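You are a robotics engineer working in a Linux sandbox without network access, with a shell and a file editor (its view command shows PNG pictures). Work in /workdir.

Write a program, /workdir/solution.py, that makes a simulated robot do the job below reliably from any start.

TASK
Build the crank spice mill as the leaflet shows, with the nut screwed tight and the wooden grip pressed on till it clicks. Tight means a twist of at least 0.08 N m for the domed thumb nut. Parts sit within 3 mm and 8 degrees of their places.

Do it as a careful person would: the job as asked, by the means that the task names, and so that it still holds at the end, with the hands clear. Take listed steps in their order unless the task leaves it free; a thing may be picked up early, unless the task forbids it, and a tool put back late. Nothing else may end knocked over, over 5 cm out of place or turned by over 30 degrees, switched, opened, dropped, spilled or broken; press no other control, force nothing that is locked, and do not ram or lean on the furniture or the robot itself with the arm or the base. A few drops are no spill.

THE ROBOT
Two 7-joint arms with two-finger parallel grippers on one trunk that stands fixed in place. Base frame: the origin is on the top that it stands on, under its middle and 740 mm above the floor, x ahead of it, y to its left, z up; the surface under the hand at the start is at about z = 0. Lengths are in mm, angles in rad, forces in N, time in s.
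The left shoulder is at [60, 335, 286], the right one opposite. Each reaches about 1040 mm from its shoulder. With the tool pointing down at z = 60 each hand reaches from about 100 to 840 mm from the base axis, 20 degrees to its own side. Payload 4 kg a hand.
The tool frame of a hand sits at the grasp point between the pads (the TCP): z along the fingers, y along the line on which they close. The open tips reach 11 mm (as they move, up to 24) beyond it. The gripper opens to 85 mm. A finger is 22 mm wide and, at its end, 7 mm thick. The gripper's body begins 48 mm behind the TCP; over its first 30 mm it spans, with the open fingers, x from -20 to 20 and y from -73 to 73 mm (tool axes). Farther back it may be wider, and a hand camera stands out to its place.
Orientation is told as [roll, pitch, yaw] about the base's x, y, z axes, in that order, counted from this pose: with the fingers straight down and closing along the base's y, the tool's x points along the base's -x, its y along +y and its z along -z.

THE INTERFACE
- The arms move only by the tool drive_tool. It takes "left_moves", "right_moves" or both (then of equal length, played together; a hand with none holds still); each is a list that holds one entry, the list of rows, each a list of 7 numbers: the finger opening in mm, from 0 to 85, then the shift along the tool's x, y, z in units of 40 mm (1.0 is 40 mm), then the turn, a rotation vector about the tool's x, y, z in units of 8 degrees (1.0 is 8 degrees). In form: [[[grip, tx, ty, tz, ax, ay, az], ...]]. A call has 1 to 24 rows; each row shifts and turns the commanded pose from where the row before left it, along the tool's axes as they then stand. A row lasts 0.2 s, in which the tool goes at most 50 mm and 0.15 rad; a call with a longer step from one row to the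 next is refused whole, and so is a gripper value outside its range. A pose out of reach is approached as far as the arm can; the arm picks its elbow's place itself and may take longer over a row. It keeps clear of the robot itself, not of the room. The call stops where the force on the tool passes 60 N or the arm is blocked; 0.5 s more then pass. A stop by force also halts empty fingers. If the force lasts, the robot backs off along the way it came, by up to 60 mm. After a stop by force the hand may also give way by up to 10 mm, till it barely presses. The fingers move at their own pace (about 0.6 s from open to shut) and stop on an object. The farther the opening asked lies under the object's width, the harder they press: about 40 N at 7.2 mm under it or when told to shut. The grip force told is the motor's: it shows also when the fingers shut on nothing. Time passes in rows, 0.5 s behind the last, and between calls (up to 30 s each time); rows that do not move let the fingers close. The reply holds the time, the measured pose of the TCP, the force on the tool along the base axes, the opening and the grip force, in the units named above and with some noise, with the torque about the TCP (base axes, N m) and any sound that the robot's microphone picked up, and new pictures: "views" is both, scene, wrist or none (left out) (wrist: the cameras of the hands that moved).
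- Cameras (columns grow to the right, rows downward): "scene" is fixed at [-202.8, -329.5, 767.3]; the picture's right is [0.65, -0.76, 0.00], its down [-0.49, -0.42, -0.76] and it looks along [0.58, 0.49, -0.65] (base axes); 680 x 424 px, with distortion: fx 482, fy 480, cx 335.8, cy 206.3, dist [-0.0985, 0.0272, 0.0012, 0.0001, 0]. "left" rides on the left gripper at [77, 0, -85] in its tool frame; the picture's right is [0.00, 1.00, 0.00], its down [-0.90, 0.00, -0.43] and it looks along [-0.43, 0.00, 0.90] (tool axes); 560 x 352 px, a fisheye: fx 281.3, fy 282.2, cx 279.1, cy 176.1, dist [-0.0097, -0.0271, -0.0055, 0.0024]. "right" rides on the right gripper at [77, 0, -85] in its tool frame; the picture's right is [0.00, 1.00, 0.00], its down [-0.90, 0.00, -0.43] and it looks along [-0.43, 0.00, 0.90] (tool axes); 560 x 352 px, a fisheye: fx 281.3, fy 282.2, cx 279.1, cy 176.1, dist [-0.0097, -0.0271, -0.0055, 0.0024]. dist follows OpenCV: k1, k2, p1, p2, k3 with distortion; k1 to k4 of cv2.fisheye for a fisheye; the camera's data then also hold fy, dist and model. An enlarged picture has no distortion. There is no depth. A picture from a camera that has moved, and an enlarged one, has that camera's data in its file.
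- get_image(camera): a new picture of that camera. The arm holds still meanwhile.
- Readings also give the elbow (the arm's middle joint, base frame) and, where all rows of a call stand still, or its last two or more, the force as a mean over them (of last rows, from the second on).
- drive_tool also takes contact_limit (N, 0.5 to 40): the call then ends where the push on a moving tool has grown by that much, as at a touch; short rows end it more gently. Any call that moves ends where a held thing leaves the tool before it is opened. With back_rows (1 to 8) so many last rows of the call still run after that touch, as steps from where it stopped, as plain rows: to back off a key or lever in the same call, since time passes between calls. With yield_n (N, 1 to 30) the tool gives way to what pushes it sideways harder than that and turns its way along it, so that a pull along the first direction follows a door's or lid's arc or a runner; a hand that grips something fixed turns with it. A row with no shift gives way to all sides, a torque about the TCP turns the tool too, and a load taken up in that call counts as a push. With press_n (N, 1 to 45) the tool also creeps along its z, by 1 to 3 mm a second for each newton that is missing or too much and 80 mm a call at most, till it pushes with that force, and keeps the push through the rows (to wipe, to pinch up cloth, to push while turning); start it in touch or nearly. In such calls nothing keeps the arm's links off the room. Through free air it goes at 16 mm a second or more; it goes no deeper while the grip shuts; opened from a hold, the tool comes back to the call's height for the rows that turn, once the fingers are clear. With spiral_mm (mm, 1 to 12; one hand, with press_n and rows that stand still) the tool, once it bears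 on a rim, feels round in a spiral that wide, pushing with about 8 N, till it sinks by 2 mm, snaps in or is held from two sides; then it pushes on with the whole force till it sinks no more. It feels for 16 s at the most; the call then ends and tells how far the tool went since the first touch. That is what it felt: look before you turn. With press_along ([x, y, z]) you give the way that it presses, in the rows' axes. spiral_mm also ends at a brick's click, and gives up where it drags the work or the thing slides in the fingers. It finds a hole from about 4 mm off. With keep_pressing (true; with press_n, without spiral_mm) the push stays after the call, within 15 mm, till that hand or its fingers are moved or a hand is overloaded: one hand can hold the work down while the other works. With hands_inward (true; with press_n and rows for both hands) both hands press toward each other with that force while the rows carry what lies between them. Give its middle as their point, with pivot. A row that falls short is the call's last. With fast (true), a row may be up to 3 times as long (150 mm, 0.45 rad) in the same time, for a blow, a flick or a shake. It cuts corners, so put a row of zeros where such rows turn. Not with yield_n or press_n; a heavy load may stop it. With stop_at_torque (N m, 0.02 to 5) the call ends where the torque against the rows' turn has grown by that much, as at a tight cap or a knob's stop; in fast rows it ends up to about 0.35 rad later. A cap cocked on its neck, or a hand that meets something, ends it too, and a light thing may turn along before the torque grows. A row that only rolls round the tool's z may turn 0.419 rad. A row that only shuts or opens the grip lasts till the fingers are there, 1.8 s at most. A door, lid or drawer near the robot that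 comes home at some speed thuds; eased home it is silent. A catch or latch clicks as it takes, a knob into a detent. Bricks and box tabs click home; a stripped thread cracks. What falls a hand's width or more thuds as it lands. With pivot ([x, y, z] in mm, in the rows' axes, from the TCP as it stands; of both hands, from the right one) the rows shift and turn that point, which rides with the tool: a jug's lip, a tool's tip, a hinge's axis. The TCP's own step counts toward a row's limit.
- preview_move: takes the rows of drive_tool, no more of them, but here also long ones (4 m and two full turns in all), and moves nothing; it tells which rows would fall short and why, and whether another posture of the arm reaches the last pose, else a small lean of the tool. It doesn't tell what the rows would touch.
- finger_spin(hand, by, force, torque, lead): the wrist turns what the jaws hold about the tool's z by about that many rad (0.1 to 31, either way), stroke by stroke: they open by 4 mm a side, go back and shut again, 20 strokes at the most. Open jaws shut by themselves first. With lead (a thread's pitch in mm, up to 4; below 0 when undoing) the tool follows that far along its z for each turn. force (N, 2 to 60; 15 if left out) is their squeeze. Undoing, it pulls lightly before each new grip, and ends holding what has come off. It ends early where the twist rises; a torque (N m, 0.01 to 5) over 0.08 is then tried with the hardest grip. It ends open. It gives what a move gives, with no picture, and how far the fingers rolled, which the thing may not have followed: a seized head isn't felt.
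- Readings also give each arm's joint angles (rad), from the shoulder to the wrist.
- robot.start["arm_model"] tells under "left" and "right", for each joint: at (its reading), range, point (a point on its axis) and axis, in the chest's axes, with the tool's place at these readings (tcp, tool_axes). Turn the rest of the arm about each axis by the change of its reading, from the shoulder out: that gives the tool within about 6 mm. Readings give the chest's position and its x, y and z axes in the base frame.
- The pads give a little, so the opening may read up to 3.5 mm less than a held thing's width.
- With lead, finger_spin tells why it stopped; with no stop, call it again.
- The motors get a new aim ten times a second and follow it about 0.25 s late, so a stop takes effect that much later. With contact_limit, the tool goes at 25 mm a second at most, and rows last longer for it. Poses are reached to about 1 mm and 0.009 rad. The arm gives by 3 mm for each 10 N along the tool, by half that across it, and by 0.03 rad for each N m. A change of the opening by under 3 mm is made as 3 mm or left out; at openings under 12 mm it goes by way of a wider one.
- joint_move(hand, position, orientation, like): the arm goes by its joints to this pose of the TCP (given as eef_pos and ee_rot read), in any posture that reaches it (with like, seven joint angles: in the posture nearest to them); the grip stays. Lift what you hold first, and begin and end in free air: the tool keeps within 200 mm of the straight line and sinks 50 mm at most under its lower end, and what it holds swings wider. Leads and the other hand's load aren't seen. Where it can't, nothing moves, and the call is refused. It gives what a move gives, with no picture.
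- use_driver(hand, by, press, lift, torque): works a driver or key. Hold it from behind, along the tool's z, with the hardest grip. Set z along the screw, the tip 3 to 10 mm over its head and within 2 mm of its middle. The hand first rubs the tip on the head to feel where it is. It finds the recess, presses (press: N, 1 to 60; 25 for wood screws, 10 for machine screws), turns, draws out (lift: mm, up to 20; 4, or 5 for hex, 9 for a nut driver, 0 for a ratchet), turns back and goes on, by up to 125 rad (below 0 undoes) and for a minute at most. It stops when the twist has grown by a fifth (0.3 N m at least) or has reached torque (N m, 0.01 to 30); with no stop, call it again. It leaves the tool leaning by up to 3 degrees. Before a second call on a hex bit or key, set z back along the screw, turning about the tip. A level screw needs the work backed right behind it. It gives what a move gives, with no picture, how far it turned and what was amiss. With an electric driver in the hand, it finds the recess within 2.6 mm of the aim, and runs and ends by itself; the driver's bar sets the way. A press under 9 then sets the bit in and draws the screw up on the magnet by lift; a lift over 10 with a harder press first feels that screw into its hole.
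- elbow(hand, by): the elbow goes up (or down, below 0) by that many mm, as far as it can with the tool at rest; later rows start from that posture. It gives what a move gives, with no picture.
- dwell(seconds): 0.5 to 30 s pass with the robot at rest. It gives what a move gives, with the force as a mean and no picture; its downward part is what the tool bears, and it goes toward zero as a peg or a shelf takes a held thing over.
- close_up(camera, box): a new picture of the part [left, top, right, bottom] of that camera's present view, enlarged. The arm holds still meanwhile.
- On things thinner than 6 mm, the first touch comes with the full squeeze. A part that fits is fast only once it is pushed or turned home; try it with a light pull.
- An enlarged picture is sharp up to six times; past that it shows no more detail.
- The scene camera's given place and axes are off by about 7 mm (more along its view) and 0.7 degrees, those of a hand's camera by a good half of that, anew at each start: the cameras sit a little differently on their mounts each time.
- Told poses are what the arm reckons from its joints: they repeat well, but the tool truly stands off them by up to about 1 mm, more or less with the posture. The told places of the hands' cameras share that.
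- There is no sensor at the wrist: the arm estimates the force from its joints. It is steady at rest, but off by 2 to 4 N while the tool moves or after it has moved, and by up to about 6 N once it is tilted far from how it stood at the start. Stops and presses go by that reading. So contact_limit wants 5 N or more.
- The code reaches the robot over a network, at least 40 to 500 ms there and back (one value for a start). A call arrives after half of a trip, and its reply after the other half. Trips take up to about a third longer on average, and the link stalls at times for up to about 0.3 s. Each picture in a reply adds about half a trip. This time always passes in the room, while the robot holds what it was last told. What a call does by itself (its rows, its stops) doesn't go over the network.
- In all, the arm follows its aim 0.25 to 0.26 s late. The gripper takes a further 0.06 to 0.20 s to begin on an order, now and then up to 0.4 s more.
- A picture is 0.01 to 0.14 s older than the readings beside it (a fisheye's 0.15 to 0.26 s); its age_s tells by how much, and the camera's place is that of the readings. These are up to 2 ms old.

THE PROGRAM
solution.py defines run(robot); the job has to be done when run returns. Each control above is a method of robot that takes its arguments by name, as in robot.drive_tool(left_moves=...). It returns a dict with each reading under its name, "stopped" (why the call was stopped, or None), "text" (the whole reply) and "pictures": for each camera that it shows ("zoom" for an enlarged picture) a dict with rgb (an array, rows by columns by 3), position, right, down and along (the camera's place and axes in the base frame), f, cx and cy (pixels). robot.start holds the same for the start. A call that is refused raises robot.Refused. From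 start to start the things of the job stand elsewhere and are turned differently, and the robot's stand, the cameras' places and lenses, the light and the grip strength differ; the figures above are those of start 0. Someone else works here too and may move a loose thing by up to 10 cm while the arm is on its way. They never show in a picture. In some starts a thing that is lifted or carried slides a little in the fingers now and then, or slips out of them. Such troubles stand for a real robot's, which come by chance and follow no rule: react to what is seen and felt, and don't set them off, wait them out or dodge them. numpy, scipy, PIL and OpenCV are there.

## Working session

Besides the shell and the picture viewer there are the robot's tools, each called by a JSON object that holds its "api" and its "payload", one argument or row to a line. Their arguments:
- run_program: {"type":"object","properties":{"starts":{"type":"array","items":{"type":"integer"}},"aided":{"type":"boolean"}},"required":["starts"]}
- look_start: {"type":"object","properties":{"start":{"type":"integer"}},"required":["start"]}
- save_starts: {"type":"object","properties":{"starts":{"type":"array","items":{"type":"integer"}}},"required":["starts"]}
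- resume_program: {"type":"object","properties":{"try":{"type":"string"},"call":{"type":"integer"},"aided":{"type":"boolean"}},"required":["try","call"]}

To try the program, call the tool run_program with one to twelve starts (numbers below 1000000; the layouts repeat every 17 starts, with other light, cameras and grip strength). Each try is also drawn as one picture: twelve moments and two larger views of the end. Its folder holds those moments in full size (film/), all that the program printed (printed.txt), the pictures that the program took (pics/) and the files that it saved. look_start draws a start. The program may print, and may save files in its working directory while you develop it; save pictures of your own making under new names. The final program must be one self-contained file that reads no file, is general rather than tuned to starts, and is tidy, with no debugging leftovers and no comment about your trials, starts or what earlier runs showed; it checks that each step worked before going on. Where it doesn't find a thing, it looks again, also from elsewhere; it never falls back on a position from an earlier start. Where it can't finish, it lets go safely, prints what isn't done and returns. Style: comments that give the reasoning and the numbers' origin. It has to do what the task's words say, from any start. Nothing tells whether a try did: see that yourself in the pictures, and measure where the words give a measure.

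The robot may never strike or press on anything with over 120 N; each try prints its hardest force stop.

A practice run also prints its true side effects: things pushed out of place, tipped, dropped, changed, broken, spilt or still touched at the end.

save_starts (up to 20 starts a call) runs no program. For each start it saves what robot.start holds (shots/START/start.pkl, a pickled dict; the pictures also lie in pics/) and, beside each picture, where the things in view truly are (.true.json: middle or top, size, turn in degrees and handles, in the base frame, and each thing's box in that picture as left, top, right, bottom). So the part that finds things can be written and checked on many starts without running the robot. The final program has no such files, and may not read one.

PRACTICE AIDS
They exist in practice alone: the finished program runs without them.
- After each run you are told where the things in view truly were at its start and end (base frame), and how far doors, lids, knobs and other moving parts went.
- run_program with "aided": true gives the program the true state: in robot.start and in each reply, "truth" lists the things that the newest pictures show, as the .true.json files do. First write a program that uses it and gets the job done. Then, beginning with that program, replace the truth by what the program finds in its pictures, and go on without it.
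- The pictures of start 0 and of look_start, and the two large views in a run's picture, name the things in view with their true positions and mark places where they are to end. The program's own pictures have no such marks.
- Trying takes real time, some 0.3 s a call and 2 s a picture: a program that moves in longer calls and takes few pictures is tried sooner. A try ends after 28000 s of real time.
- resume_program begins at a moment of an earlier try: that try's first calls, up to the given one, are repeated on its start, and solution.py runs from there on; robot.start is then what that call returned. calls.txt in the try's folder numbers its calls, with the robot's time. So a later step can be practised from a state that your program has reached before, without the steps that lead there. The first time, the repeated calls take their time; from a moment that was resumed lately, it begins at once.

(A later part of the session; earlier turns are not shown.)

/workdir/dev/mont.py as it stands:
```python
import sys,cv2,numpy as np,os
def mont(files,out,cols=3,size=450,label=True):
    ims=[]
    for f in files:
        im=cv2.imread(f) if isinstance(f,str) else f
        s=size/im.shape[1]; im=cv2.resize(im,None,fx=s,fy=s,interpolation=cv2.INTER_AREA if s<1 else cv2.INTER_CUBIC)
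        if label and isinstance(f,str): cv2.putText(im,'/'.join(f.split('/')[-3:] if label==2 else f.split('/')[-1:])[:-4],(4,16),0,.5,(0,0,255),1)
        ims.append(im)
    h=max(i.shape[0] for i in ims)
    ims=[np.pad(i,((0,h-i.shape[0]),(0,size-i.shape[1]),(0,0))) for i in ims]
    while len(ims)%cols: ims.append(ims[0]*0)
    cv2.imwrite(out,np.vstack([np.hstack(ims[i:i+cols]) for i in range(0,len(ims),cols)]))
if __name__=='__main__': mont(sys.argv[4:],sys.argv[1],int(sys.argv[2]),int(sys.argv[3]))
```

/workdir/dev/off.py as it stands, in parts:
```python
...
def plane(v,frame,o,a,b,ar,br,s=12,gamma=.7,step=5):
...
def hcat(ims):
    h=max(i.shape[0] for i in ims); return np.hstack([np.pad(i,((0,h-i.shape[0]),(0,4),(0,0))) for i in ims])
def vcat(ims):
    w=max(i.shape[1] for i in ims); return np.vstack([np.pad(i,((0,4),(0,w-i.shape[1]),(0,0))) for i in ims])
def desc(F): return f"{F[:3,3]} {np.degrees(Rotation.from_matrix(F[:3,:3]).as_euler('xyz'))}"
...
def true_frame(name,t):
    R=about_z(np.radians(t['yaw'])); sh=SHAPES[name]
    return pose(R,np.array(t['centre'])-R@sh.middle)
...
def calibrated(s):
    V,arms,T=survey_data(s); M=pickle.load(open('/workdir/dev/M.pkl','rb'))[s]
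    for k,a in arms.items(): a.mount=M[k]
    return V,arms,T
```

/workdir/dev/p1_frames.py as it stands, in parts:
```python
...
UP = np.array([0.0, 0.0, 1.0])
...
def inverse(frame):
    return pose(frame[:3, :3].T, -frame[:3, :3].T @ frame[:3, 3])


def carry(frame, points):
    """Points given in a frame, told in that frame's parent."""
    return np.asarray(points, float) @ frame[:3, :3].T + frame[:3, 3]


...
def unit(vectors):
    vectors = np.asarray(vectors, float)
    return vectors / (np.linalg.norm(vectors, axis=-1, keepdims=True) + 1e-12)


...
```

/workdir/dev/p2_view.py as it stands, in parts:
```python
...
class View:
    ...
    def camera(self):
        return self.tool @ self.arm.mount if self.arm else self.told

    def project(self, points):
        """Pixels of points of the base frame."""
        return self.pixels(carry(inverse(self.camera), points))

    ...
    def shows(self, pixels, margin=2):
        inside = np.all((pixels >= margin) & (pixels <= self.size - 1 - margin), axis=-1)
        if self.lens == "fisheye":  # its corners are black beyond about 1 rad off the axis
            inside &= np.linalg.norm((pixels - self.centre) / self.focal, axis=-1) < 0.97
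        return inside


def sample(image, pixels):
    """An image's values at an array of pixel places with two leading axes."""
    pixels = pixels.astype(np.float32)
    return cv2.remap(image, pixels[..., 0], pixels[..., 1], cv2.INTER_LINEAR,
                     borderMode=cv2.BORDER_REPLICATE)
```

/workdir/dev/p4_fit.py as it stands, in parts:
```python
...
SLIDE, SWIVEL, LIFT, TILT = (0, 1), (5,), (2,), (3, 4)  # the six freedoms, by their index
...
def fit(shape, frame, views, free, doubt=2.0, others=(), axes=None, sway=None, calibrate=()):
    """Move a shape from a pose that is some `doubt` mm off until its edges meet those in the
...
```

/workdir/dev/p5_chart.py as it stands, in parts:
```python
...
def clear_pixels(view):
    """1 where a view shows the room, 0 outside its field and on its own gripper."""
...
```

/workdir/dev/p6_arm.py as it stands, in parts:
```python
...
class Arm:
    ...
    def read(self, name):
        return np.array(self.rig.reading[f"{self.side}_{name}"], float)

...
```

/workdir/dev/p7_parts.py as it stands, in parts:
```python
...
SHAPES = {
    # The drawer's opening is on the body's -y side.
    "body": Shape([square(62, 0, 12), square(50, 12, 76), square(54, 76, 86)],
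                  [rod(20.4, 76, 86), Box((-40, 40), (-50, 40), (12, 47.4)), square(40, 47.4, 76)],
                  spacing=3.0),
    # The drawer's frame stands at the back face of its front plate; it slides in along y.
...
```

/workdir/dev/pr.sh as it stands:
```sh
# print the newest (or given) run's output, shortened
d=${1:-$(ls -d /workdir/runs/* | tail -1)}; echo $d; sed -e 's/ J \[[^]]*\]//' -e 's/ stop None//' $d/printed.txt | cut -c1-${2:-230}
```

```bash
cd /workdir; for r in 008 009 010 011 012 013 014 015 016 017 018; do echo "#### $r"; awk '/^def run\(robot\)/{f=1} f' runs/${r}_*/solution.py | cut -c1-260; done | head -230
```

```text
#### 008
def run(robot):
    rig=setup(robot); L,R=rig.left,rig.right
    for a in rig.arms: a.go(shifted(a.aim,UP*(250-a.aim[2,3])))
    rz=lambda d:about_z(np.radians(d))
    B=measure(L,'body',pose(rz(-81),[433,171,0]),-1.0,SLIDE+SWIVEL+LIFT,d=270)
    c=B[:3,3]
    R.travel(R.looking_at(c+UP*90,330,1.2,1.3,-.9),250); show(R,'watcher')
    # drawer
    F=measure(L,'drawer',pose(rz(-94),[266,397,4])@pose(None,[0,-30,0]),np.pi-.07,SLIDE+SWIVEL+LIFT,d=240)
    g=pose(downward(-np.pi/2),[0,15,8+tip_reach(78)])
    take(L,F@g,85,'drawer',up=50,squeeze=70); G=inverse(L.pose)@F
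    L.go(shifted(L.aim,UP*60),rest=1); G=inhand(L,'drawer',G,(0,1,2,3,4,5))
    at=lambda y,z:B@pose(None,[0,y,z])@inverse(G)
    L.travel(at(-50-86-8,14),130); L.settle(at(-50-86-8,14)); show(L,'before'); watch(R,c+[-70,0,40],110,'w')
    print(L.drive(at(-95,14),step=3,contact_limit=6,rest=1)); show(L,'in'); watch(R,c+[-70,0,40],110,'w')
    lower(L,1.5,'set'); L.jaws(85); L.go(shifted(L.aim,UP*60)); L.jaws(0); truth(rig,'drawer','body')
    p=lambda y:B@pose(downward(-np.pi/2),[0,y,24+23.5])
    L.travel(p(-95-26-11-10)); print(L.drive(p(-50-26-11+1),step=3,contact_limit=6,rest=2)); show(L,'pushed'); print(L.rig.reading['text'][-300:]); watch(R,c+[-70,0,40],110,'w')
    L.go(p(-100)); L.go(shifted(L.aim,UP*100)); truth(rig,'drawer','body'); L.jaws(70)
    # ring
    B=measure(L,'body',B,-1.8,SLIDE+SWIVEL+LIFT,d=270)
    F=measure(L,'ring burr',pose(None,[274,537,4]),-1.8,SLIDE+LIFT)
    take(L,F@pose(downward(-1.8),[0,0,20.5+tip_reach(52)]),66,'ring'); G=inverse(L.pose)@F
    L.go(shifted(L.aim,UP*60),rest=1); G=inhand(L,'ring burr',G)
    goal=pose(None,B[:3,3]+UP*90)@inverse(G)
    L.travel(goal,170); L.settle(goal); G=inhand(L,'ring burr',G); watch(R,c+UP*110,70,'w')
    lower(L,23,'ring in'); watch(R,c+UP*110,70,'w'); L.jaws(62); L.go(shifted(L.aim,UP*80)); truth(rig,'burr','body')
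    # spindle
    F=measure(L,'spindle',pose(rz(-94),[445,384,5]),np.radians(-94),SLIDE+SWIVEL+TILT,slants=(.35,.6),d=280,h=220)
    take(L,F@pose(downward(0),[0,0,127+tip_reach(6)]),24,'spindle',up=40); G=inverse(L.pose)@F
    L.go(shifted(L.aim,UP*30),step=10,rest=1); show(L,'lifted'); G=inhand(L,'spindle',G,(0,1,3,4))
    goal=pose(rz(-81),B[:3,3]+UP*104)@inverse(G)
    L.travel(goal); L.settle(goal); G=inhand(L,'spindle',G,(0,1,3,4)); watch(R,c+UP*120,30,'stub'); watch(R,c+UP*260,80,'w')
    lower(L,40,'spindle mid',step=3); lower(L,18,'spindle in',step=1); print('foot',(L.pose@G)[:3,3]); watch(R,c+UP*150,90,'w')
    L.jaws(20); L.go(shifted(L.aim,UP*50),rest=1); truth(rig,'burr','body'); watch(R,c+UP*150,90,'w')
    F=measure(L,'hopper',pose(None,[383,489,4]),-1.8,SLIDE+LIFT,d=250,h=250); show(L,'end')
#### 009
def run(robot):
    rig=setup(robot); L,R=rig.left,rig.right
    for a in rig.arms: a.go(shifted(a.aim,UP*(250-a.aim[2,3])))
    rz=lambda d:about_z(np.radians(d))
    B=measure(L,'body',pose(rz(-81),[433,171,0]),-1.0,SLIDE+SWIVEL+LIFT,d=270)
    c=B[:3,3]
    R.travel(R.looking_at(c+UP*130,300,1.2,1.45,-1.1),250); show(R,'watcher')
    for yaw in (1.2+np.pi,1.2+np.pi/2+np.pi):
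        L.travel(pose(downward(yaw),c+[0,30,140]))
        for w in (85,30,3):
            L.jaws(w); watch(R,c+[0,30,185],95,'gripper'); D[-1]['other']=L.pose; D[-1]['w']=L.width
    L.jaws(85)
    # drawer
    F=measure(L,'drawer',pose(rz(-94),[266,397,4])@pose(None,[0,-30,0]),np.pi-.07,SLIDE+SWIVEL+LIFT,d=240)
    g=pose(downward(np.pi/2,-.25),[0,40,8+tip_reach(78)])
    take(L,F@g,85,'drawer',up=50,squeeze=70); G=inverse(L.pose)@F
    L.go(shifted(L.aim,UP*60),rest=1); G=inhand(L,'drawer',G,(0,1,2,3,4,5))
    F=B@pose(None,[0,-160,0]); F[2,3]=0
    L.travel(shifted(F,UP*8)@inverse(G),130); lower(L,8.5,'staged'); L.jaws(85); L.go(shifted(L.aim,UP*80))
    F=measure(L,'drawer',F,np.pi,SLIDE+SWIVEL+LIFT,d=240,h=150)
    g=pose(downward(-np.pi/2),[0,15,8+tip_reach(78)])
    take(L,F@g,85,'drawer',up=50,squeeze=70); G=inverse(L.pose)@F
    L.go(shifted(L.aim,UP*60),rest=1); G=inhand(L,'drawer',G,(0,1,2,3,4,5))
    at=lambda y,z:B@pose(None,[0,y,z])@inverse(G)
    L.travel(at(-50-86-6,14),130); L.settle(at(-50-86-6,14)); show(L,'before'); watch(R,c+[-70,0,40],110,'w')
    print(L.drive(at(-95,14),step=3,contact_limit=6,rest=1)); show(L,'in'); watch(R,c+[-70,0,40],110,'w')
    lower(L,1.5,'set'); L.jaws(85); L.go(shifted(L.aim,UP*60)); L.jaws(0); truth(rig,'drawer','body')
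    p=lambda y:B@pose(downward(-np.pi/2),[0,y,24+23.5])
    L.travel(p(-95-26-11-10)); print(L.drive(p(-50-26-11+1),step=3,contact_limit=6,rest=2)); show(L,'pushed'); print(L.rig.reading['text'][-300:]); watch(R,c+[-70,0,40],110,'w')
    L.go(p(-100)); L.go(shifted(L.aim,UP*100)); truth(rig,'drawer','body'); L.jaws(70)
    # ring
    B=measure(L,'body',B,-1.8,SLIDE+SWIVEL+LIFT,d=270)
    F=measure(L,'ring burr',pose(None,[274,537,4]),-1.8,SLIDE+LIFT)
    take(L,F@pose(downward(-1.8),[0,0,20.5+tip_reach(52)]),66,'ring'); G=inverse(L.pose)@F
    L.go(shifted(L.aim,UP*60),rest=1); G=inhand(L,'ring burr',G)
    goal=pose(None,B[:3,3]+UP*90)@inverse(G)
    L.travel(goal,170); L.settle(goal); G=inhand(L,'ring burr',G); watch(R,c+UP*110,70,'w')
    lower(L,23,'ring in'); watch(R,c+UP*110,70,'w'); L.jaws(62); L.go(shifted(L.aim,UP*80)); truth(rig,'burr','body')
    # spindle
    F=measure(L,'spindle',pose(rz(-94),[445,384,5]),np.radians(-94),SLIDE+SWIVEL+TILT,slants=(.35,.6),d=280,h=220)
    take(L,F@pose(downward(0),[0,0,127+tip_reach(6)]),24,'spindle',up=40); G=inverse(L.pose)@F
    L.go(shifted(L.aim,UP*30),step=10,rest=1); show(L,'lifted'); G=inhand(L,'spindle',G,(0,1,3,4))
    goal=pose(rz(-81),B[:3,3]+UP*104)@inverse(G)
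    L.travel(goal); L.settle(goal); G=inhand(L,'spindle',G,(0,1,3,4)); watch(R,c+UP*120,30,'stub'); watch(R,c+UP*260,80,'w')
    lower(L,40,'spindle mid',step=3); lower(L,18,'spindle in',step=1); print('foot',(L.pose@G)[:3,3]); watch(R,c+UP*150,90,'w')
    L.jaws(20); L.go(shifted(L.aim,UP*50),rest=1); truth(rig,'burr','body'); watch(R,c+UP*150,90,'w')
    F=measure(L,'hopper',pose(None,[383,489,4]),-1.8,SLIDE+LIFT,d=250,h=250); show(L,'end')
#### 010
def run(robot):
    rig=setup(robot); L,R=rig.left,rig.right
    for a in rig.arms: a.go(shifted(a.aim,UP*(250-a.aim[2,3])))
    rz=lambda d:about_z(np.radians(d))
    B=measure(L,'body',pose(rz(-81),[433,171,0]),-1.0,SLIDE+SWIVEL+LIFT,d=270)
    c=B[:3,3]
    R.travel(R.looking_at(c+UP*130,300,1.57,1.45,-1.1),250); show(R,'watcher')
    for yaw in (-1.57,np.pi):
        L.travel(pose(downward(yaw),c+[0,30,140]))
        for w in (85,30,3):
            L.jaws(w); watch(R,c+[0,30,185],95,'gripper'); D[-1]['other']=L.pose; D[-1]['w']=L.width
    L.jaws(85)
    # drawer
    F=measure(L,'drawer',pose(rz(-94),[266,397,4])@pose(None,[0,-30,0]),np.pi-.07,SLIDE+SWIVEL+LIFT,d=240)
    g=pose(downward(-np.pi/2,-.25),[0,40,8+tip_reach(78)])
    take(L,F@g,85,'drawer',up=50,squeeze=70); G=inverse(L.pose)@F
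    L.go(shifted(L.aim,UP*60),rest=1); G=inhand(L,'drawer',G,(0,1,2,3,4,5))
    F=B@pose(None,[0,-160,0]); F[2,3]=0
    L.travel(shifted(F,UP*8)@inverse(G),130); lower(L,8.5,'staged'); L.jaws(85); L.go(shifted(L.aim,UP*80))
    F=measure(L,'drawer',F,np.pi,SLIDE+SWIVEL+LIFT,d=240,h=150)
    g=pose(downward(-np.pi/2),[0,15,8+tip_reach(78)])
    take(L,F@g,85,'drawer',up=50,squeeze=70); G=inverse(L.pose)@F
    L.go(shifted(L.aim,UP*60),rest=1); G=inhand(L,'drawer',G,(0,1,2,3,4,5))
    at=lambda y,z:B@pose(None,[0,y,z])@inverse(G)
    L.travel(at(-50-86-6,14),130); L.settle(at(-50-86-6,14)); show(L,'before'); watch(R,c+[-70,0,40],110,'w')
    print(L.drive(at(-95,14),step=3,contact_limit=6,rest=1)); show(L,'in'); watch(R,c+[-70,0,40],110,'w')
    lower(L,1.5,'set'); L.jaws(85); L.go(shifted(L.aim,UP*60)); L.jaws(0); truth(rig,'drawer','body')
    p=lambda y:B@pose(downward(-np.pi/2),[0,y,24+23.5])
    L.travel(p(-95-26-11-10)); print(L.drive(p(-50-26-11+1),step=3,contact_limit=6,rest=2)); show(L,'pushed'); print(L.rig.reading['text'][-300:]); watch(R,c+[-70,0,40],110,'w')
    L.go(p(-100)); L.go(shifted(L.aim,UP*100)); truth(rig,'drawer','body'); L.jaws(70)
    # ring
    B=measure(L,'body',B,-1.8,SLIDE+SWIVEL+LIFT,d=270)
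    F=measure(L,'ring burr',pose(None,[274,537,4]),-1.8,SLIDE+LIFT)
    take(L,F@pose(downward(-1.8),[0,0,20.5+tip_reach(52)]),66,'ring'); G=inverse(L.pose)@F
    L.go(shifted(L.aim,UP*60),rest=1); G=inhand(L,'ring burr',G)
    goal=pose(None,B[:3,3]+UP*90)@inverse(G)
    L.travel(goal,170); L.settle(goal); G=inhand(L,'ring burr',G); watch(R,c+UP*110,70,'w')
    lower(L,23,'ring in'); watch(R,c+UP*110,70,'w'); L.jaws(62); L.go(shifted(L.aim,UP*80)); truth(rig,'burr','body')
    # spindle
    F=measure(L,'spindle',pose(rz(-94),[445,384,5]),np.radians(-94),SLIDE+SWIVEL+TILT,slants=(.35,.6),d=280,h=220)
    take(L,F@pose(downward(0),[0,0,127+tip_reach(6)]),24,'spindle',up=40); G=inverse(L.pose)@F
    L.go(shifted(L.aim,UP*30),step=10,rest=1); show(L,'lifted'); G=inhand(L,'spindle',G,(0,1,3,4))
    goal=pose(rz(-81),B[:3,3]+UP*104)@inverse(G)
    L.travel(goal); L.settle(goal); G=inhand(L,'spindle',G,(0,1,3,4)); watch(R,c+UP*120,30,'stub'); watch(R,c+UP*260,80,'w')
    lower(L,40,'spindle mid',step=3); lower(L,18,'spindle in',step=1); print('foot',(L.pose@G)[:3,3]); watch(R,c+UP*150,90,'w')
    L.jaws(20); L.go(shifted(L.aim,UP*50),rest=1); truth(rig,'burr','body'); watch(R,c+UP*150,90,'w')
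    F=measure(L,'hopper',pose(None,[383,489,4]),-1.8,SLIDE+LIFT,d=250,h=250); show(L,'end')
#### 011
def run(robot):
    rig=setup(robot); L,R=rig.left,rig.right
    c=np.array([433.4,170.7,0]); top=c+UP*197.5
    F=pose(None,[382.8,488.8,4])
    yaw=-1.8; side=level(yaw+np.pi/2)
    tool=pose(turn(np.cross(UP,side)*np.radians(19))@downward(yaw),F[:3,3]+side*45+UP*47.2)
    L.jaws(22); back=tool@pose(None,[0,0,-40]); L.travel(back); L.settle(back); print(L.drive(tool,step=5,contact_limit=8,rest=1)); L.settle(tool); show(L,'down')
    L.jaws(0); show(L,'shut'); G=inverse(L.pose)@F
    L.go(shifted(L.aim,UP*30),step=10,rest=1); show(L,'lifted'); G=inhand(L,'hopper',G,(0,1,2,3,4)); truth(rig,'hopper')
    L.go(shifted(L.aim,UP*190))
    thread_on(L,R,'hopper',G,top,86,-1.8,c)
    L.jaws(17); watch(R,top-UP*30,70,'w'); L.go(L.aim@pose(None,[0,0,-45]),step=10); L.go(shifted(L.aim,UP*70)); truth(rig,'hopper','spindle','body')
    # swap roles
    R.travel(pose(downward(2.0),[300,-60,200]),200)
    L.travel(L.looking_at(c+UP*170,270,-1.57,1.45,-1.1),250)
    for name,xy,tip,wd,seat in (('cover',(260,6),15.5,24,130),('collar',(367,25),2.5,18,156),('setting ring',(363,-30),2,35,168)):
        R.jaws(wd+14)
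        F=measure(R,name,pose(None,[*xy,4]),3.3,SLIDE+LIFT,d=200,h=150,doubt=3)
        take(R,F@pose(downward(3.3),[0,0,tip+tip_reach(wd)]),wd+14,name); G=inverse(R.pose)@F
        R.go(shifted(R.aim,UP*30),rest=1); G=inhand(R,name,G)
        thread_on(R,L,name,G,top,seat,3.6,c)
        R.jaws(wd+10); R.go(shifted(R.aim,UP*(240-R.aim[2,3]))); truth(rig,name,'spindle','body')
#### 012
def run(robot):
    rig=setup(robot); L,R=rig.left,rig.right
    c=np.array([433.4,170.7,0]); top=c+UP*197.5
    R.go(shifted(R.aim,UP*60))
    for name,xy,tip,wd,seat in (('cover',(293,-57),15.5,24,130),('collar',(367,25),2.5,18,156),('setting ring',(363,-30),2,35,168)):
        R.jaws(wd+14)
        F=measure(R,name,pose(None,[*xy,4]),3.3,SLIDE+LIFT,d=200,h=150,doubt=3)
        take(R,F@pose(downward(3.3),[0,0,tip+tip_reach(wd)]),wd+14,name); G=inverse(R.pose)@F
        R.go(shifted(R.aim,UP*30),rest=1); G=inhand(R,name,G)
        thread_on(R,L,name,G,top,seat,3.6,c)
        R.jaws(wd+10); R.go(shifted(R.aim,UP*(240-R.aim[2,3]))); truth(rig,name,'spindle','body')
    F=pose(Rotation.from_euler('xyz',[-20,10.6,-67.9],degrees=True).as_matrix(),[471.5,-85,18.3])
    R.jaws(50); F=measure(R,'crank',F,-1.2,range(6),slants=(.05,.35,.6),d=200,h=200)
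    tool=F@pose(downward(0),[0,0,1+tip_reach(18)])
    R.jaws(28); back=tool@pose(None,[0,0,-40]); R.travel(back); R.settle(back); print(R.drive(tool,step=4,contact_limit=8,rest=1)); R.settle(tool); show(R,'down')
    R.jaws(0); show(R,'shut'); G=inverse(R.pose)@F
    R.go(shifted(R.aim,UP*30),step=10,rest=1); G=inhand(R,'crank',G,(0,1,2,3,4,5)); truth(rig,'crank arm')
    P=pose(about_z(np.radians(-80)),top+UP*4); goal=P@inverse(G)
    R.travel(goal@pose(None,[-16,0,-6])); G=inhand(R,'crank',G,(0,1,5)); watch(L,top+[0,-30,10],60,'w')
    v=keep(R.zoom(ball(top-UP*12,18)),'tip'); f=fit(TIP,pose(P[:3,:3],top-UP*146.6),[v],SLIDE+SWIVEL,1.5,others=[(SHAPES['crank'],R.pose@G)]); print('tip',desc(f.frame),f.shares)
    goal=shifted(f.frame,UP*150.6)@inverse(G); R.go(goal,rest=1); R.settle(goal); watch(L,top,25,'w')
    if not lower(R,12,'on thread',step=1.5):
        R.settle(shifted(goal,-UP*12)); watch(L,top-UP*10,25,'w'); keep(R.zoom(ball(top-UP*5,18)),'w'); lower(R,13,'on square',step=.7)
    print('foot',(R.pose@G)[:3,3]); watch(L,top-UP*10,25,'w'); keep(R.zoom(ball(top-UP*10,18)),'w')
    R.jaws(28); R.go(shifted(R.aim,UP*40)); truth(rig,'crank arm','spindle','body'); watch(L,top-UP*10,60,'w')
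    F=measure(R,'nut',pose(None,[360,-88,4]),3.3,SLIDE+LIFT,d=200,h=240,doubt=3); show(R,'end'); R.jaws(38)
#### 013
def run(robot):
    rig=setup(robot); L,R=rig.left,rig.right; R.opening=0
    c=np.array([433.4,170.7,0]); top=c+UP*197.5
    G=inverse(pose(downward(0),[0,0,24.5]))
    keep(R.zoom(ball(carry(R.pose@G,[35,0,8]),58)),'own'); keep(R.zoom(ball(carry(R.pose@G,[0,0,4]),16)),'own')
    for yaw,lean in ((np.pi,0),(np.pi+.7,0),(2.2,0),(2.2,.6),(1.0,0)):
        R.travel(pose(downward(yaw,lean),[470,200,255]),255); P=R.pose@G
        watch(L,carry(P,[38,0,8]),58,'side'); D[-1]['other']=R.pose
        watch(L,carry(P,[0,0,4]),20,'side'); D[-1]['other']=R.pose
    R.travel(pose(about_z(np.pi/2+.3),[290,-50,12])@inverse(G),255); lower(R,10,'set',step=1); R.jaws(28); R.go(shifted(R.aim,UP*50)); truth(rig,'crank arm')
    keep(R.snap(),'wide')
#### 014
def run(robot):
    rig=setup(robot); L,R=rig.left,rig.right; R.opening=0; L.jaws(85)
    c=np.array([433.4,170.7,0]); top=c+UP*197.8
    G=inverse(pose(downward(0),[0,0,24.5]))@pose(turn([0,-.04,0]),[1.2,0,.4])
    F=pose(about_z(-.3),[250,20,4])
    R.travel(shifted(F,UP*8)@inverse(G),120); lower(R,9,'set',step=1); R.jaws(28); R.go(shifted(R.aim,UP*50)); truth(rig,'crank arm'); R.jaws(50)
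    F=measure(R,'crank',F,np.pi-.3,range(6),slants=(.2,.5),d=200,h=0)
    take(R,F@pose(downward(np.pi),[0,0,1+tip_reach(18)]),28,'crank'); G=inverse(R.pose)@F
    R.go(shifted(R.aim,UP*30),step=10,rest=1); inhand(R,'crank',G,range(6)); G=inhand(R,'crank',G,(0,1,5)); truth(rig,'crank arm')
    P=pose(about_z(np.radians(-80)),top+UP*4); goal=P@inverse(G)
    R.travel(goal@pose(None,[-30,20,-6])); inhand(R,'crank',G,range(6))
    v=keep(R.zoom(ball(top-UP*12,18)),'tip'); f=fit(TIP,pose(P[:3,:3],top-UP*146.6),[v],SLIDE+SWIVEL,1.5,others=[(SHAPES['crank'],R.pose@G)]); print('tip',desc(f.frame),f.shares)
    goal=shifted(f.frame,UP*150.6)@inverse(G); R.go(goal,rest=1); R.settle(goal); watch(L,top,25,'w')
    if not lower(R,12,'on thread',step=1.5):
        R.settle(shifted(goal,-UP*12)); watch(L,top-UP*10,25,'w'); keep(R.zoom(ball(top-UP*5,18)),'w'); lower(R,13,'on square',step=.7)
    print('foot',(R.pose@G)[:3,3]); watch(L,top-UP*10,25,'w'); keep(R.zoom(ball(top-UP*10,18)),'w')
    R.jaws(28); R.go(shifted(R.aim,UP*40)); truth(rig,'crank arm','spindle','body'); watch(L,top-UP*10,60,'w'); R.jaws(38)
    F=measure(R,'nut',pose(None,[360,-88,4]),3.3,SLIDE+LIFT,d=200,h=240,doubt=3)
    take(R,F@pose(downward(3.3),[0,0,2+tip_reach(24)]),38,'nut'); G=inverse(R.pose)@F
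    R.go(shifted(R.aim,UP*30),rest=1); inhand(R,'nut',G,range(5)); G=inhand(R,'nut',G)
    R.travel(pose(downward(3.6,0),[400,110,255])); watch(L,(R.pose@G)[:3,3],20,'under')
    thread_on(R,L,'nut',G,top,186,4.2,c)
    show(R,'end')
#### 015
def run(robot):
    rig=setup(robot); L,R=rig.left,rig.right; R.opening=0
    c=np.array([433.4,170.7,0]); top=c+UP*197.8
    show(R,'start'); truth(rig,'crank arm','spindle','body','nut'); watch(L,top-UP*10,60,'w')
    for k in range(6):
        r=rig.call('finger_spin',hand='right',by=12.0,force=15,torque=0.12,lead=0.8); print(r['text']); R.aim=R.pose; R.opening=R.width
        show(R,'spin'); truth(rig,'crank arm','spindle','body','nut'); watch(L,top-UP*10,60,'w')
#### 016
def run(robot):
    rig=setup(robot); L,R=rig.left,rig.right; R.opening=0
```

```bash
cd /workdir; for r in 006 016 017 018; do echo "#### $r"; awk '/^def run\(robot\)/{f=1} f' runs/${r}_*/solution.py | cut -c1-260; done; sh dev/pr.sh runs/018_start0 200 | tail -32;  grep -n "pushed\|heard\|staged" runs/010_start0/printed.txt | cut -c1-250
```

```text
#### 006
def run(robot):
    rig=Rig(robot); D=[]
    T={t['name']:t for t in robot.start['truth']}
    L,R=rig.left,rig.right
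    def off(a):
        t=a.pose; span=t[:3,3]-HAND*t[:3,2]-a.shoulder
        return float((a.read('elbow')-a.shoulder)@level(heading(span)+np.pi/2))
    def sh(a,tag): show(a,tag); print('    elbow',a.read('elbow'),'off',round(off(a)))
    print(robot.start['arm_model']['right'])
    L.travel(pose(downward(0),[400,330,280])); sh(L,'park')
    R.travel(pose(downward(0),[380,-200,250])); sh(R,'a')
    print(rig.call('elbow',hand='right',by=200)['text'][:200]); sh(R,'elbow')
    R.travel(pose(downward(2.5),[380,-200,250])); sh(R,'yaw 2.5')
    print(rig.call('elbow',hand='right',by=200)['text'][:200]); sh(R,'elbow')
    R.drive(pose(downward(0),[380,-200,250]),turn_step=.41); sh(R,'roll 0')
    R.drive(pose(downward(-2),[380,-200,250]),turn_step=.41); sh(R,'roll -2')
    print(rig.call('elbow',hand='right',by=200)['text'][:200]); sh(R,'elbow')
    q=R.read('joint angles'); q[2]=q[4]=0; q[6]=0
    print(rig.call('joint_move',hand='right',position=[350,-100,250],orientation=[0,0,1.0],like=q.tolist())['text'][:200]); R.aim=R.pose; sh(R,'jm')
    b=T['mill body']; c=np.array([*b['centre'][:2],0.]); yaw=np.radians(b['yaw'])
    need=wrap(-np.pi/2-yaw); print('need',need)
    best=None
    for k in range(8):
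        side=yaw+k//2*np.pi/2; ty=side+np.pi/2+np.pi*(k%2)
        g=pose(downward(ty),c+level(side)*35.6+UP*(68+21))
        r=R.posture(g)[2]; s=max(abs(r),abs(r+need))
        if best is None or s<best[0]: best=(s,g,ty)
    s,g,ty=best; print(best)
    R.jaws(54)
    R.travel(shifted(g,UP*45),200); R.settle(shifted(g,UP*45)); sh(R,'above')
    print(R.drive(g,step=10,contact_limit=8)); sh(R,'down'); D.append(freeze(R.snap(),'w'))
    R.jaws(0); sh(R,'shut'); D.append(freeze(R.snap(),'w'))
    C=pose(None,c); g=R.aim
    for u in (.5,1):
        path=[C@pose(about_z(need*x))@inverse(C)@g for x in np.linspace(u-.5,u,13)[1:]]
        print(R.drive(*path,rest=1)); sh(R,'turned')
    D.append(freeze(R.snap(),'w'))
    R.jaws(54); R.drive(shifted(R.aim,UP*100)); sh(R,'up')
    print(rig.call('elbow',hand='right',by=200)['text'][:200]); sh(R,'elbow')
    print([t for t in robot.get_image(camera='right')['truth'] if t['name']=='mill body'])
    pickle.dump(D,open('D.pkl','wb'))
#### 016
def run(robot):
    rig=setup(robot); L,R=rig.left,rig.right; R.opening=0
    c=np.array([433.4,170.7,0]); top=c+UP*197.8
    show(R,'start'); 
    r=rig.call('finger_spin',hand='right',by=4.0,force=15,torque=0.12,lead=0.8); brief(r); R.aim=R.pose; R.opening=R.width
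    yaw=np.radians(tr(rig,'crank arm')['yaw']); print('crank yaw',np.degrees(yaw))
    fork=pose(downward(yaw+np.pi,-1.45),c+level(yaw)*88+UP*177)
    L.jaws(40); L.go(shifted(fork,level(yaw)*60),rest=1); L.go(fork,step=10,rest=1); L.settle(fork); L.jaws(17); show(L,'fork'); watch(L,top-UP*10,60,'w')
    keep(R.snap(),'w')
    for k in range(7):
        r=rig.call('finger_spin',hand='right',by=12.0,force=15,torque=0.15,lead=0.8); brief(r); R.aim=R.pose; R.opening=R.width
        show(R,'spin'); show(L,'fork'); truth(rig,'crank arm','spindle','body','nut'); watch(L,top-UP*10,30,'w')
        if r['stopped'] or r['fingers rolled']<11: break
    print(r.keys())
#### 017
def run(robot):
    rig=setup(robot); L,R=rig.left,rig.right; R.opening=R.width; L.opening=17
    c=np.array([433.4,170.7,0]); top=c+UP*197.8
    for tq in (.1,.15,.15,.2,.3,.45,.6,.9,1.4):
        r=rig.call('finger_spin',hand='right',by=2.0,force=15,torque=tq,lead=0.8); print('TORQUE',tq); brief(r); R.aim=R.pose; R.opening=R.width
        show(R,'spin'); show(L,'fork'); truth(rig,'crank arm','spindle','body','nut','hopper'); keep(R.zoom(ball(top,25)),'w')
#### 018
def run(robot):
    rig=setup(robot); L,R=rig.left,rig.right; R.opening=R.width; L.opening=17
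    c=np.array([433.4,170.7,0]); top=c+UP*197.8
    R.go(shifted(R.aim,UP*45)); 
    yaw=np.radians(108)
    fork=pose(downward(yaw+np.pi,-np.pi/2),c+level(yaw)*88+UP*177)
    L.jaws(24); L.go(shifted(fork,-UP*24),rest=1); L.jaws(0)
    anvil=shifted(fork,UP*(178.3-11-177)); L.go(anvil,step=3,rest=2); L.settle(anvil); show(L,'anvil'); truth(rig,'crank arm','spindle','nut','hopper')
    R.jaws(44)
    F=measure(R,'grip',pose(None,[226,-94,4]),2.6,SLIDE+LIFT,d=200,h=250,doubt=3)
    take(R,F@pose(downward(2.6),[0,0,10+tip_reach(28)]),44,'grip'); G=inverse(R.pose)@F
    R.go(shifted(R.aim,UP*30),rest=1); inhand(R,'grip',G,range(5)); G=inhand(R,'grip',G)
    t=tr(rig,'crank grip'); print(t, desc(R.pose@G))
    C=pose(about_z(yaw),c+UP*178); pin=carry(C,[78,0,24])
    Y=yaw+np.pi
    P=pose(about_z(Y-2.6),pin+UP*4); goal=P@inverse(G)
    R.travel(goal@pose(None,[-22,0,-6]),260); G=inhand(R,'grip',G)
    v=keep(R.zoom(ball(pin-UP*10,25)),'pin'); keep(R.snap(),'pin')
    END=Shape([Box((50,85.8),(-5.8,5.8),(0.3,5.7)),SHAPES['crank'].solids[2]],spacing=.7)
    f=fit(END,C,[v],SLIDE,2.5,others=[(SHAPES['grip'],R.pose@G)]); print('pin',desc(f.frame),f.shares,carry(f.frame,[78,0,24]))
    truth(rig,'crank arm')
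    P[:2,3]=carry(f.frame,[78,0,24])[:2]; goal=P@inverse(G)
    R.go(goal,rest=1); R.settle(goal); keep(R.zoom(ball(pin,30)),'w'); keep(L.snap(),'w')
    lower(R,26,'grip on',step=1,limit=6); print('foot',(R.pose@G)[:3,3]); brief(rig.reading); show(L); truth(rig,'crank','spindle','nut','hopper'); keep(R.zoom(ball(pin,30)),'w')
    for n in (8,12,16,20,25,30,36):
        R.drive(R.aim,rest=10,press_n=n); R.aim=R.pose; print('PRESS',n,'foot',(R.pose@G)[:3,3]); brief(rig.reading); show(R); show(L); truth(rig,'crank arm','grip','spindle','nut','hopper','body'); keep(R.zoom(ball(pin,30)),'w')
        if 'click' in rig.reading['text']: print(rig.reading.keys()); break
    R.jaws(40); R.go(shifted(R.aim,UP*40)); L.go(shifted(L.aim,-UP*15),step=3); L.go(shifted(L.aim,level(yaw)*60)); truth(rig,'crank arm','grip','spindle','nut','hopper','body'); keep(L.snap(),'w'); keep(L.zoom(ball(pin,30)),'w')
 l t 921.7 pos [407.4, 256.0, 157.2] lag [  1.5   2.2 -10.3] rot [-0.013, -1.552, -1.244] F [4.7, 2.8, -3.7] T [0.71, 0.4, -0.24] w 0.0 gf 30.0
   truth mill body [433.0, 171.0, 43.0] -81.0 0 [0.0, 86.0]
   truth brass hopper [433.0, 171.0, 111.0] 59.0 0 [86.0, 136.0]
   truth hopper cover [432.0, 172.0, 143.0] -59.0 0 [130.0, 156.0]
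   truth crank arm [421.0, 211.0, 186.0] 107.0 7 [168.0, 204.0]
   truth domed thumb nut [431.0, 173.0, 198.0] 180.0 1 [187.0, 208.0]
   truth crank grip [409.0, 249.0, 192.0] 93.0 7 [173.0, 210.0]
PRESS 36 foot [408.2  251.82 124.51]
time: 925.2 | right joints allow a turn about the tool's z of: [4.189, -2.443]
 r t 925.2 pos [408.2, 250.5, 157.6] lag [0. 0. 0.] rot [0.014, 0.021, -1.251] F [-5.4, -1.9, 33.9] T [-0.26, 0.36, -0.03] w 25.2 gf 39.6
 l t 925.2 pos [406.6, 257.3, 139.8] lag [  0.7   3.5 -27.7] rot [0.038, -1.498, -1.299] F [6.8, 2.5, -10.2] T [0.79, 0.4, -0.4] w 0.0 gf 28.7
   truth mill body [433.0, 171.0, 43.0] -81.0 0 [0.0, 86.0]
   truth brass hopper [433.0, 171.0, 111.0] 59.0 0 [86.0, 136.0]
   truth hopper cover [432.0, 172.0, 143.0] -59.0 0 [130.0, 156.0]
   truth crank arm [420.0, 211.0, 182.0] 107.0 14 [159.0, 205.0]
   truth domed thumb nut [431.0, 174.0, 199.0] -180.0 2 [189.0, 210.0]
   truth crank grip [408.0, 250.0, 183.0] 94.0 14 [163.0, 203.0]
Traceback (most recent call last):
  File "solution.py", line 820, in run
    R.jaws(40); R.go(shifted(R.aim,UP*40)); L.go(shifted(L.aim,-UP*15),step=3); L.go(shifted(L.aim,level(yaw)*60)); truth(rig,'crank arm','grip','spindle','nut','hopper','body'); keep(L.snap(),'w'); k
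                ~~~~^^^^^^^^^^^^^^^^^^^^^^
  File "solution.py", line 593, in go
    self.arrived(goals[-1], self.drive(*goals, **options))
    ~~~~~~~~~~~~^^^^^^^^^^^^^^^^^^^^^^^^^^^^^^^^^^^^^^^^^^
  File "solution.py", line 599, in arrived
    raise Trouble(f"the {self.side} hand fell {distance:.0f} mm and {angle:.2f} rad "
<run_path>.Trouble: the right hand fell 28 mm and 0.02 rad short (out of reach)
8:staged l t 78.1 pos [315.8, 151.5, 21.9] lag [ 0.9 -0.1  0.6] rot [0.005, -0.248, -2.978] F [3.6, -2.7, 3.1] T [0.35, 0.55, 0.02] w 78.1 gf 38.9 J [ 0.42  0.67 -0.05  2.12 -0.22  0.56 -0.42] stop None
21:pushed l t 132.2 pos [347.8, 156.7, 46.0] lag [-0.7 -0.2 -0.7] rot [0.0, 0.0, -2.986] F [-4.5, -0.4, 2.4] T [-0.12, -0.2, 0.11] w 0.0 gf 29.9 J [ 0.52  0.54 -0.02  2.21  0.04  0.39 -0.73] stop None
```

```bash
cd /workdir; cat > /tmp/t5.py <<'E'
exec(open('/workdir/dev/off.py').read())
def best_views(V,p,n=4):
    def q(v):
        px=v.project(p); return float(v.shows(px))*sample(clear_pixels(v),px[None,None])[0,0]*unit(v.camera[:3,3]-p)[2]
    return [v for v in sorted(V,key=q,reverse=True)[:n] if q(v)>.3]
rows=[]
for s,n,xr,yr,z in((28,'crank tray',(-70,70),(60,155),12),(21,'crank tray',(-70,70),(60,155),12),(28,'burr tray',(10,120),(60,155),16)):
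    V,arms,T=calibrated(s); V=[v for v in V if v.tag=='survey']
    F=true_frame(n,T[n]); F=fit(SHAPES[n],F,V,SLIDE+SWIVEL,2).frame; print(desc(F),T[n],carry(inverse(F),T['spindle']['centre']))
    W=best_views(V,carry(F,[np.mean(xr),np.mean(yr),0]),3)
    rows.append(hcat([plane(v,F,UP*z,[1,0,0],[0,1,0],xr,yr,3.6,step=10) for v in W])); print([carry(inverse(F),v.camera[:3,3]) for v in W])
cv2.imwrite('/tmp/a.png',vcat(rows))
E
OMP_NUM_THREADS=1 python3 /tmp/t5.py
```

```text
[ 325.78 -182.69    0.5 ] [  0.     0.   -89.95] {'name': 'crank tray', 'centre': [326.0, -185.0, 7.0], 'size': [200.0, 300.0, 13.0], 'yaw': -90.0, 'tilt': 0, 'foot_top_z': [0.0, 13.0]} [-442.64   49.62   77.5 ]
[array([-71.4, 177.1, 331.3]), array([125.61, 122.95, 330.69]), array([157.61,  81.97, 330.69])]
[ 374.81 -135.15    0.5 ] [  0.     0.   -90.54] {'name': 'crank tray', 'centre': [376.0, -135.0, 7.0], 'size': [200.0, 300.0, 13.0], 'yaw': -90.0, 'tilt': 0, 'foot_top_z': [0.0, 13.0]} [-421.72   58.24   77.5 ]
[array([-10.88, 126.65, 331.33]), array([187.84,  77.13, 330.66]), array([195.76,  36.91, 331.47])]
[283.55 321.85   0.  ] [  0.     0.   -96.68] {'name': 'burr tray', 'centre': [282.0, 321.0, 8.0], 'size': [230.0, 300.0, 16.0], 'yaw': -97.0, 'tilt': 0, 'foot_top_z': [0.0, 16.0]} [50.8  98.02 78.  ]
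[array([143.17, 161.89, 326.24]), array([196.16,  48.59, 327.13]), array([-26.18, 222.11, 327.37])]
```

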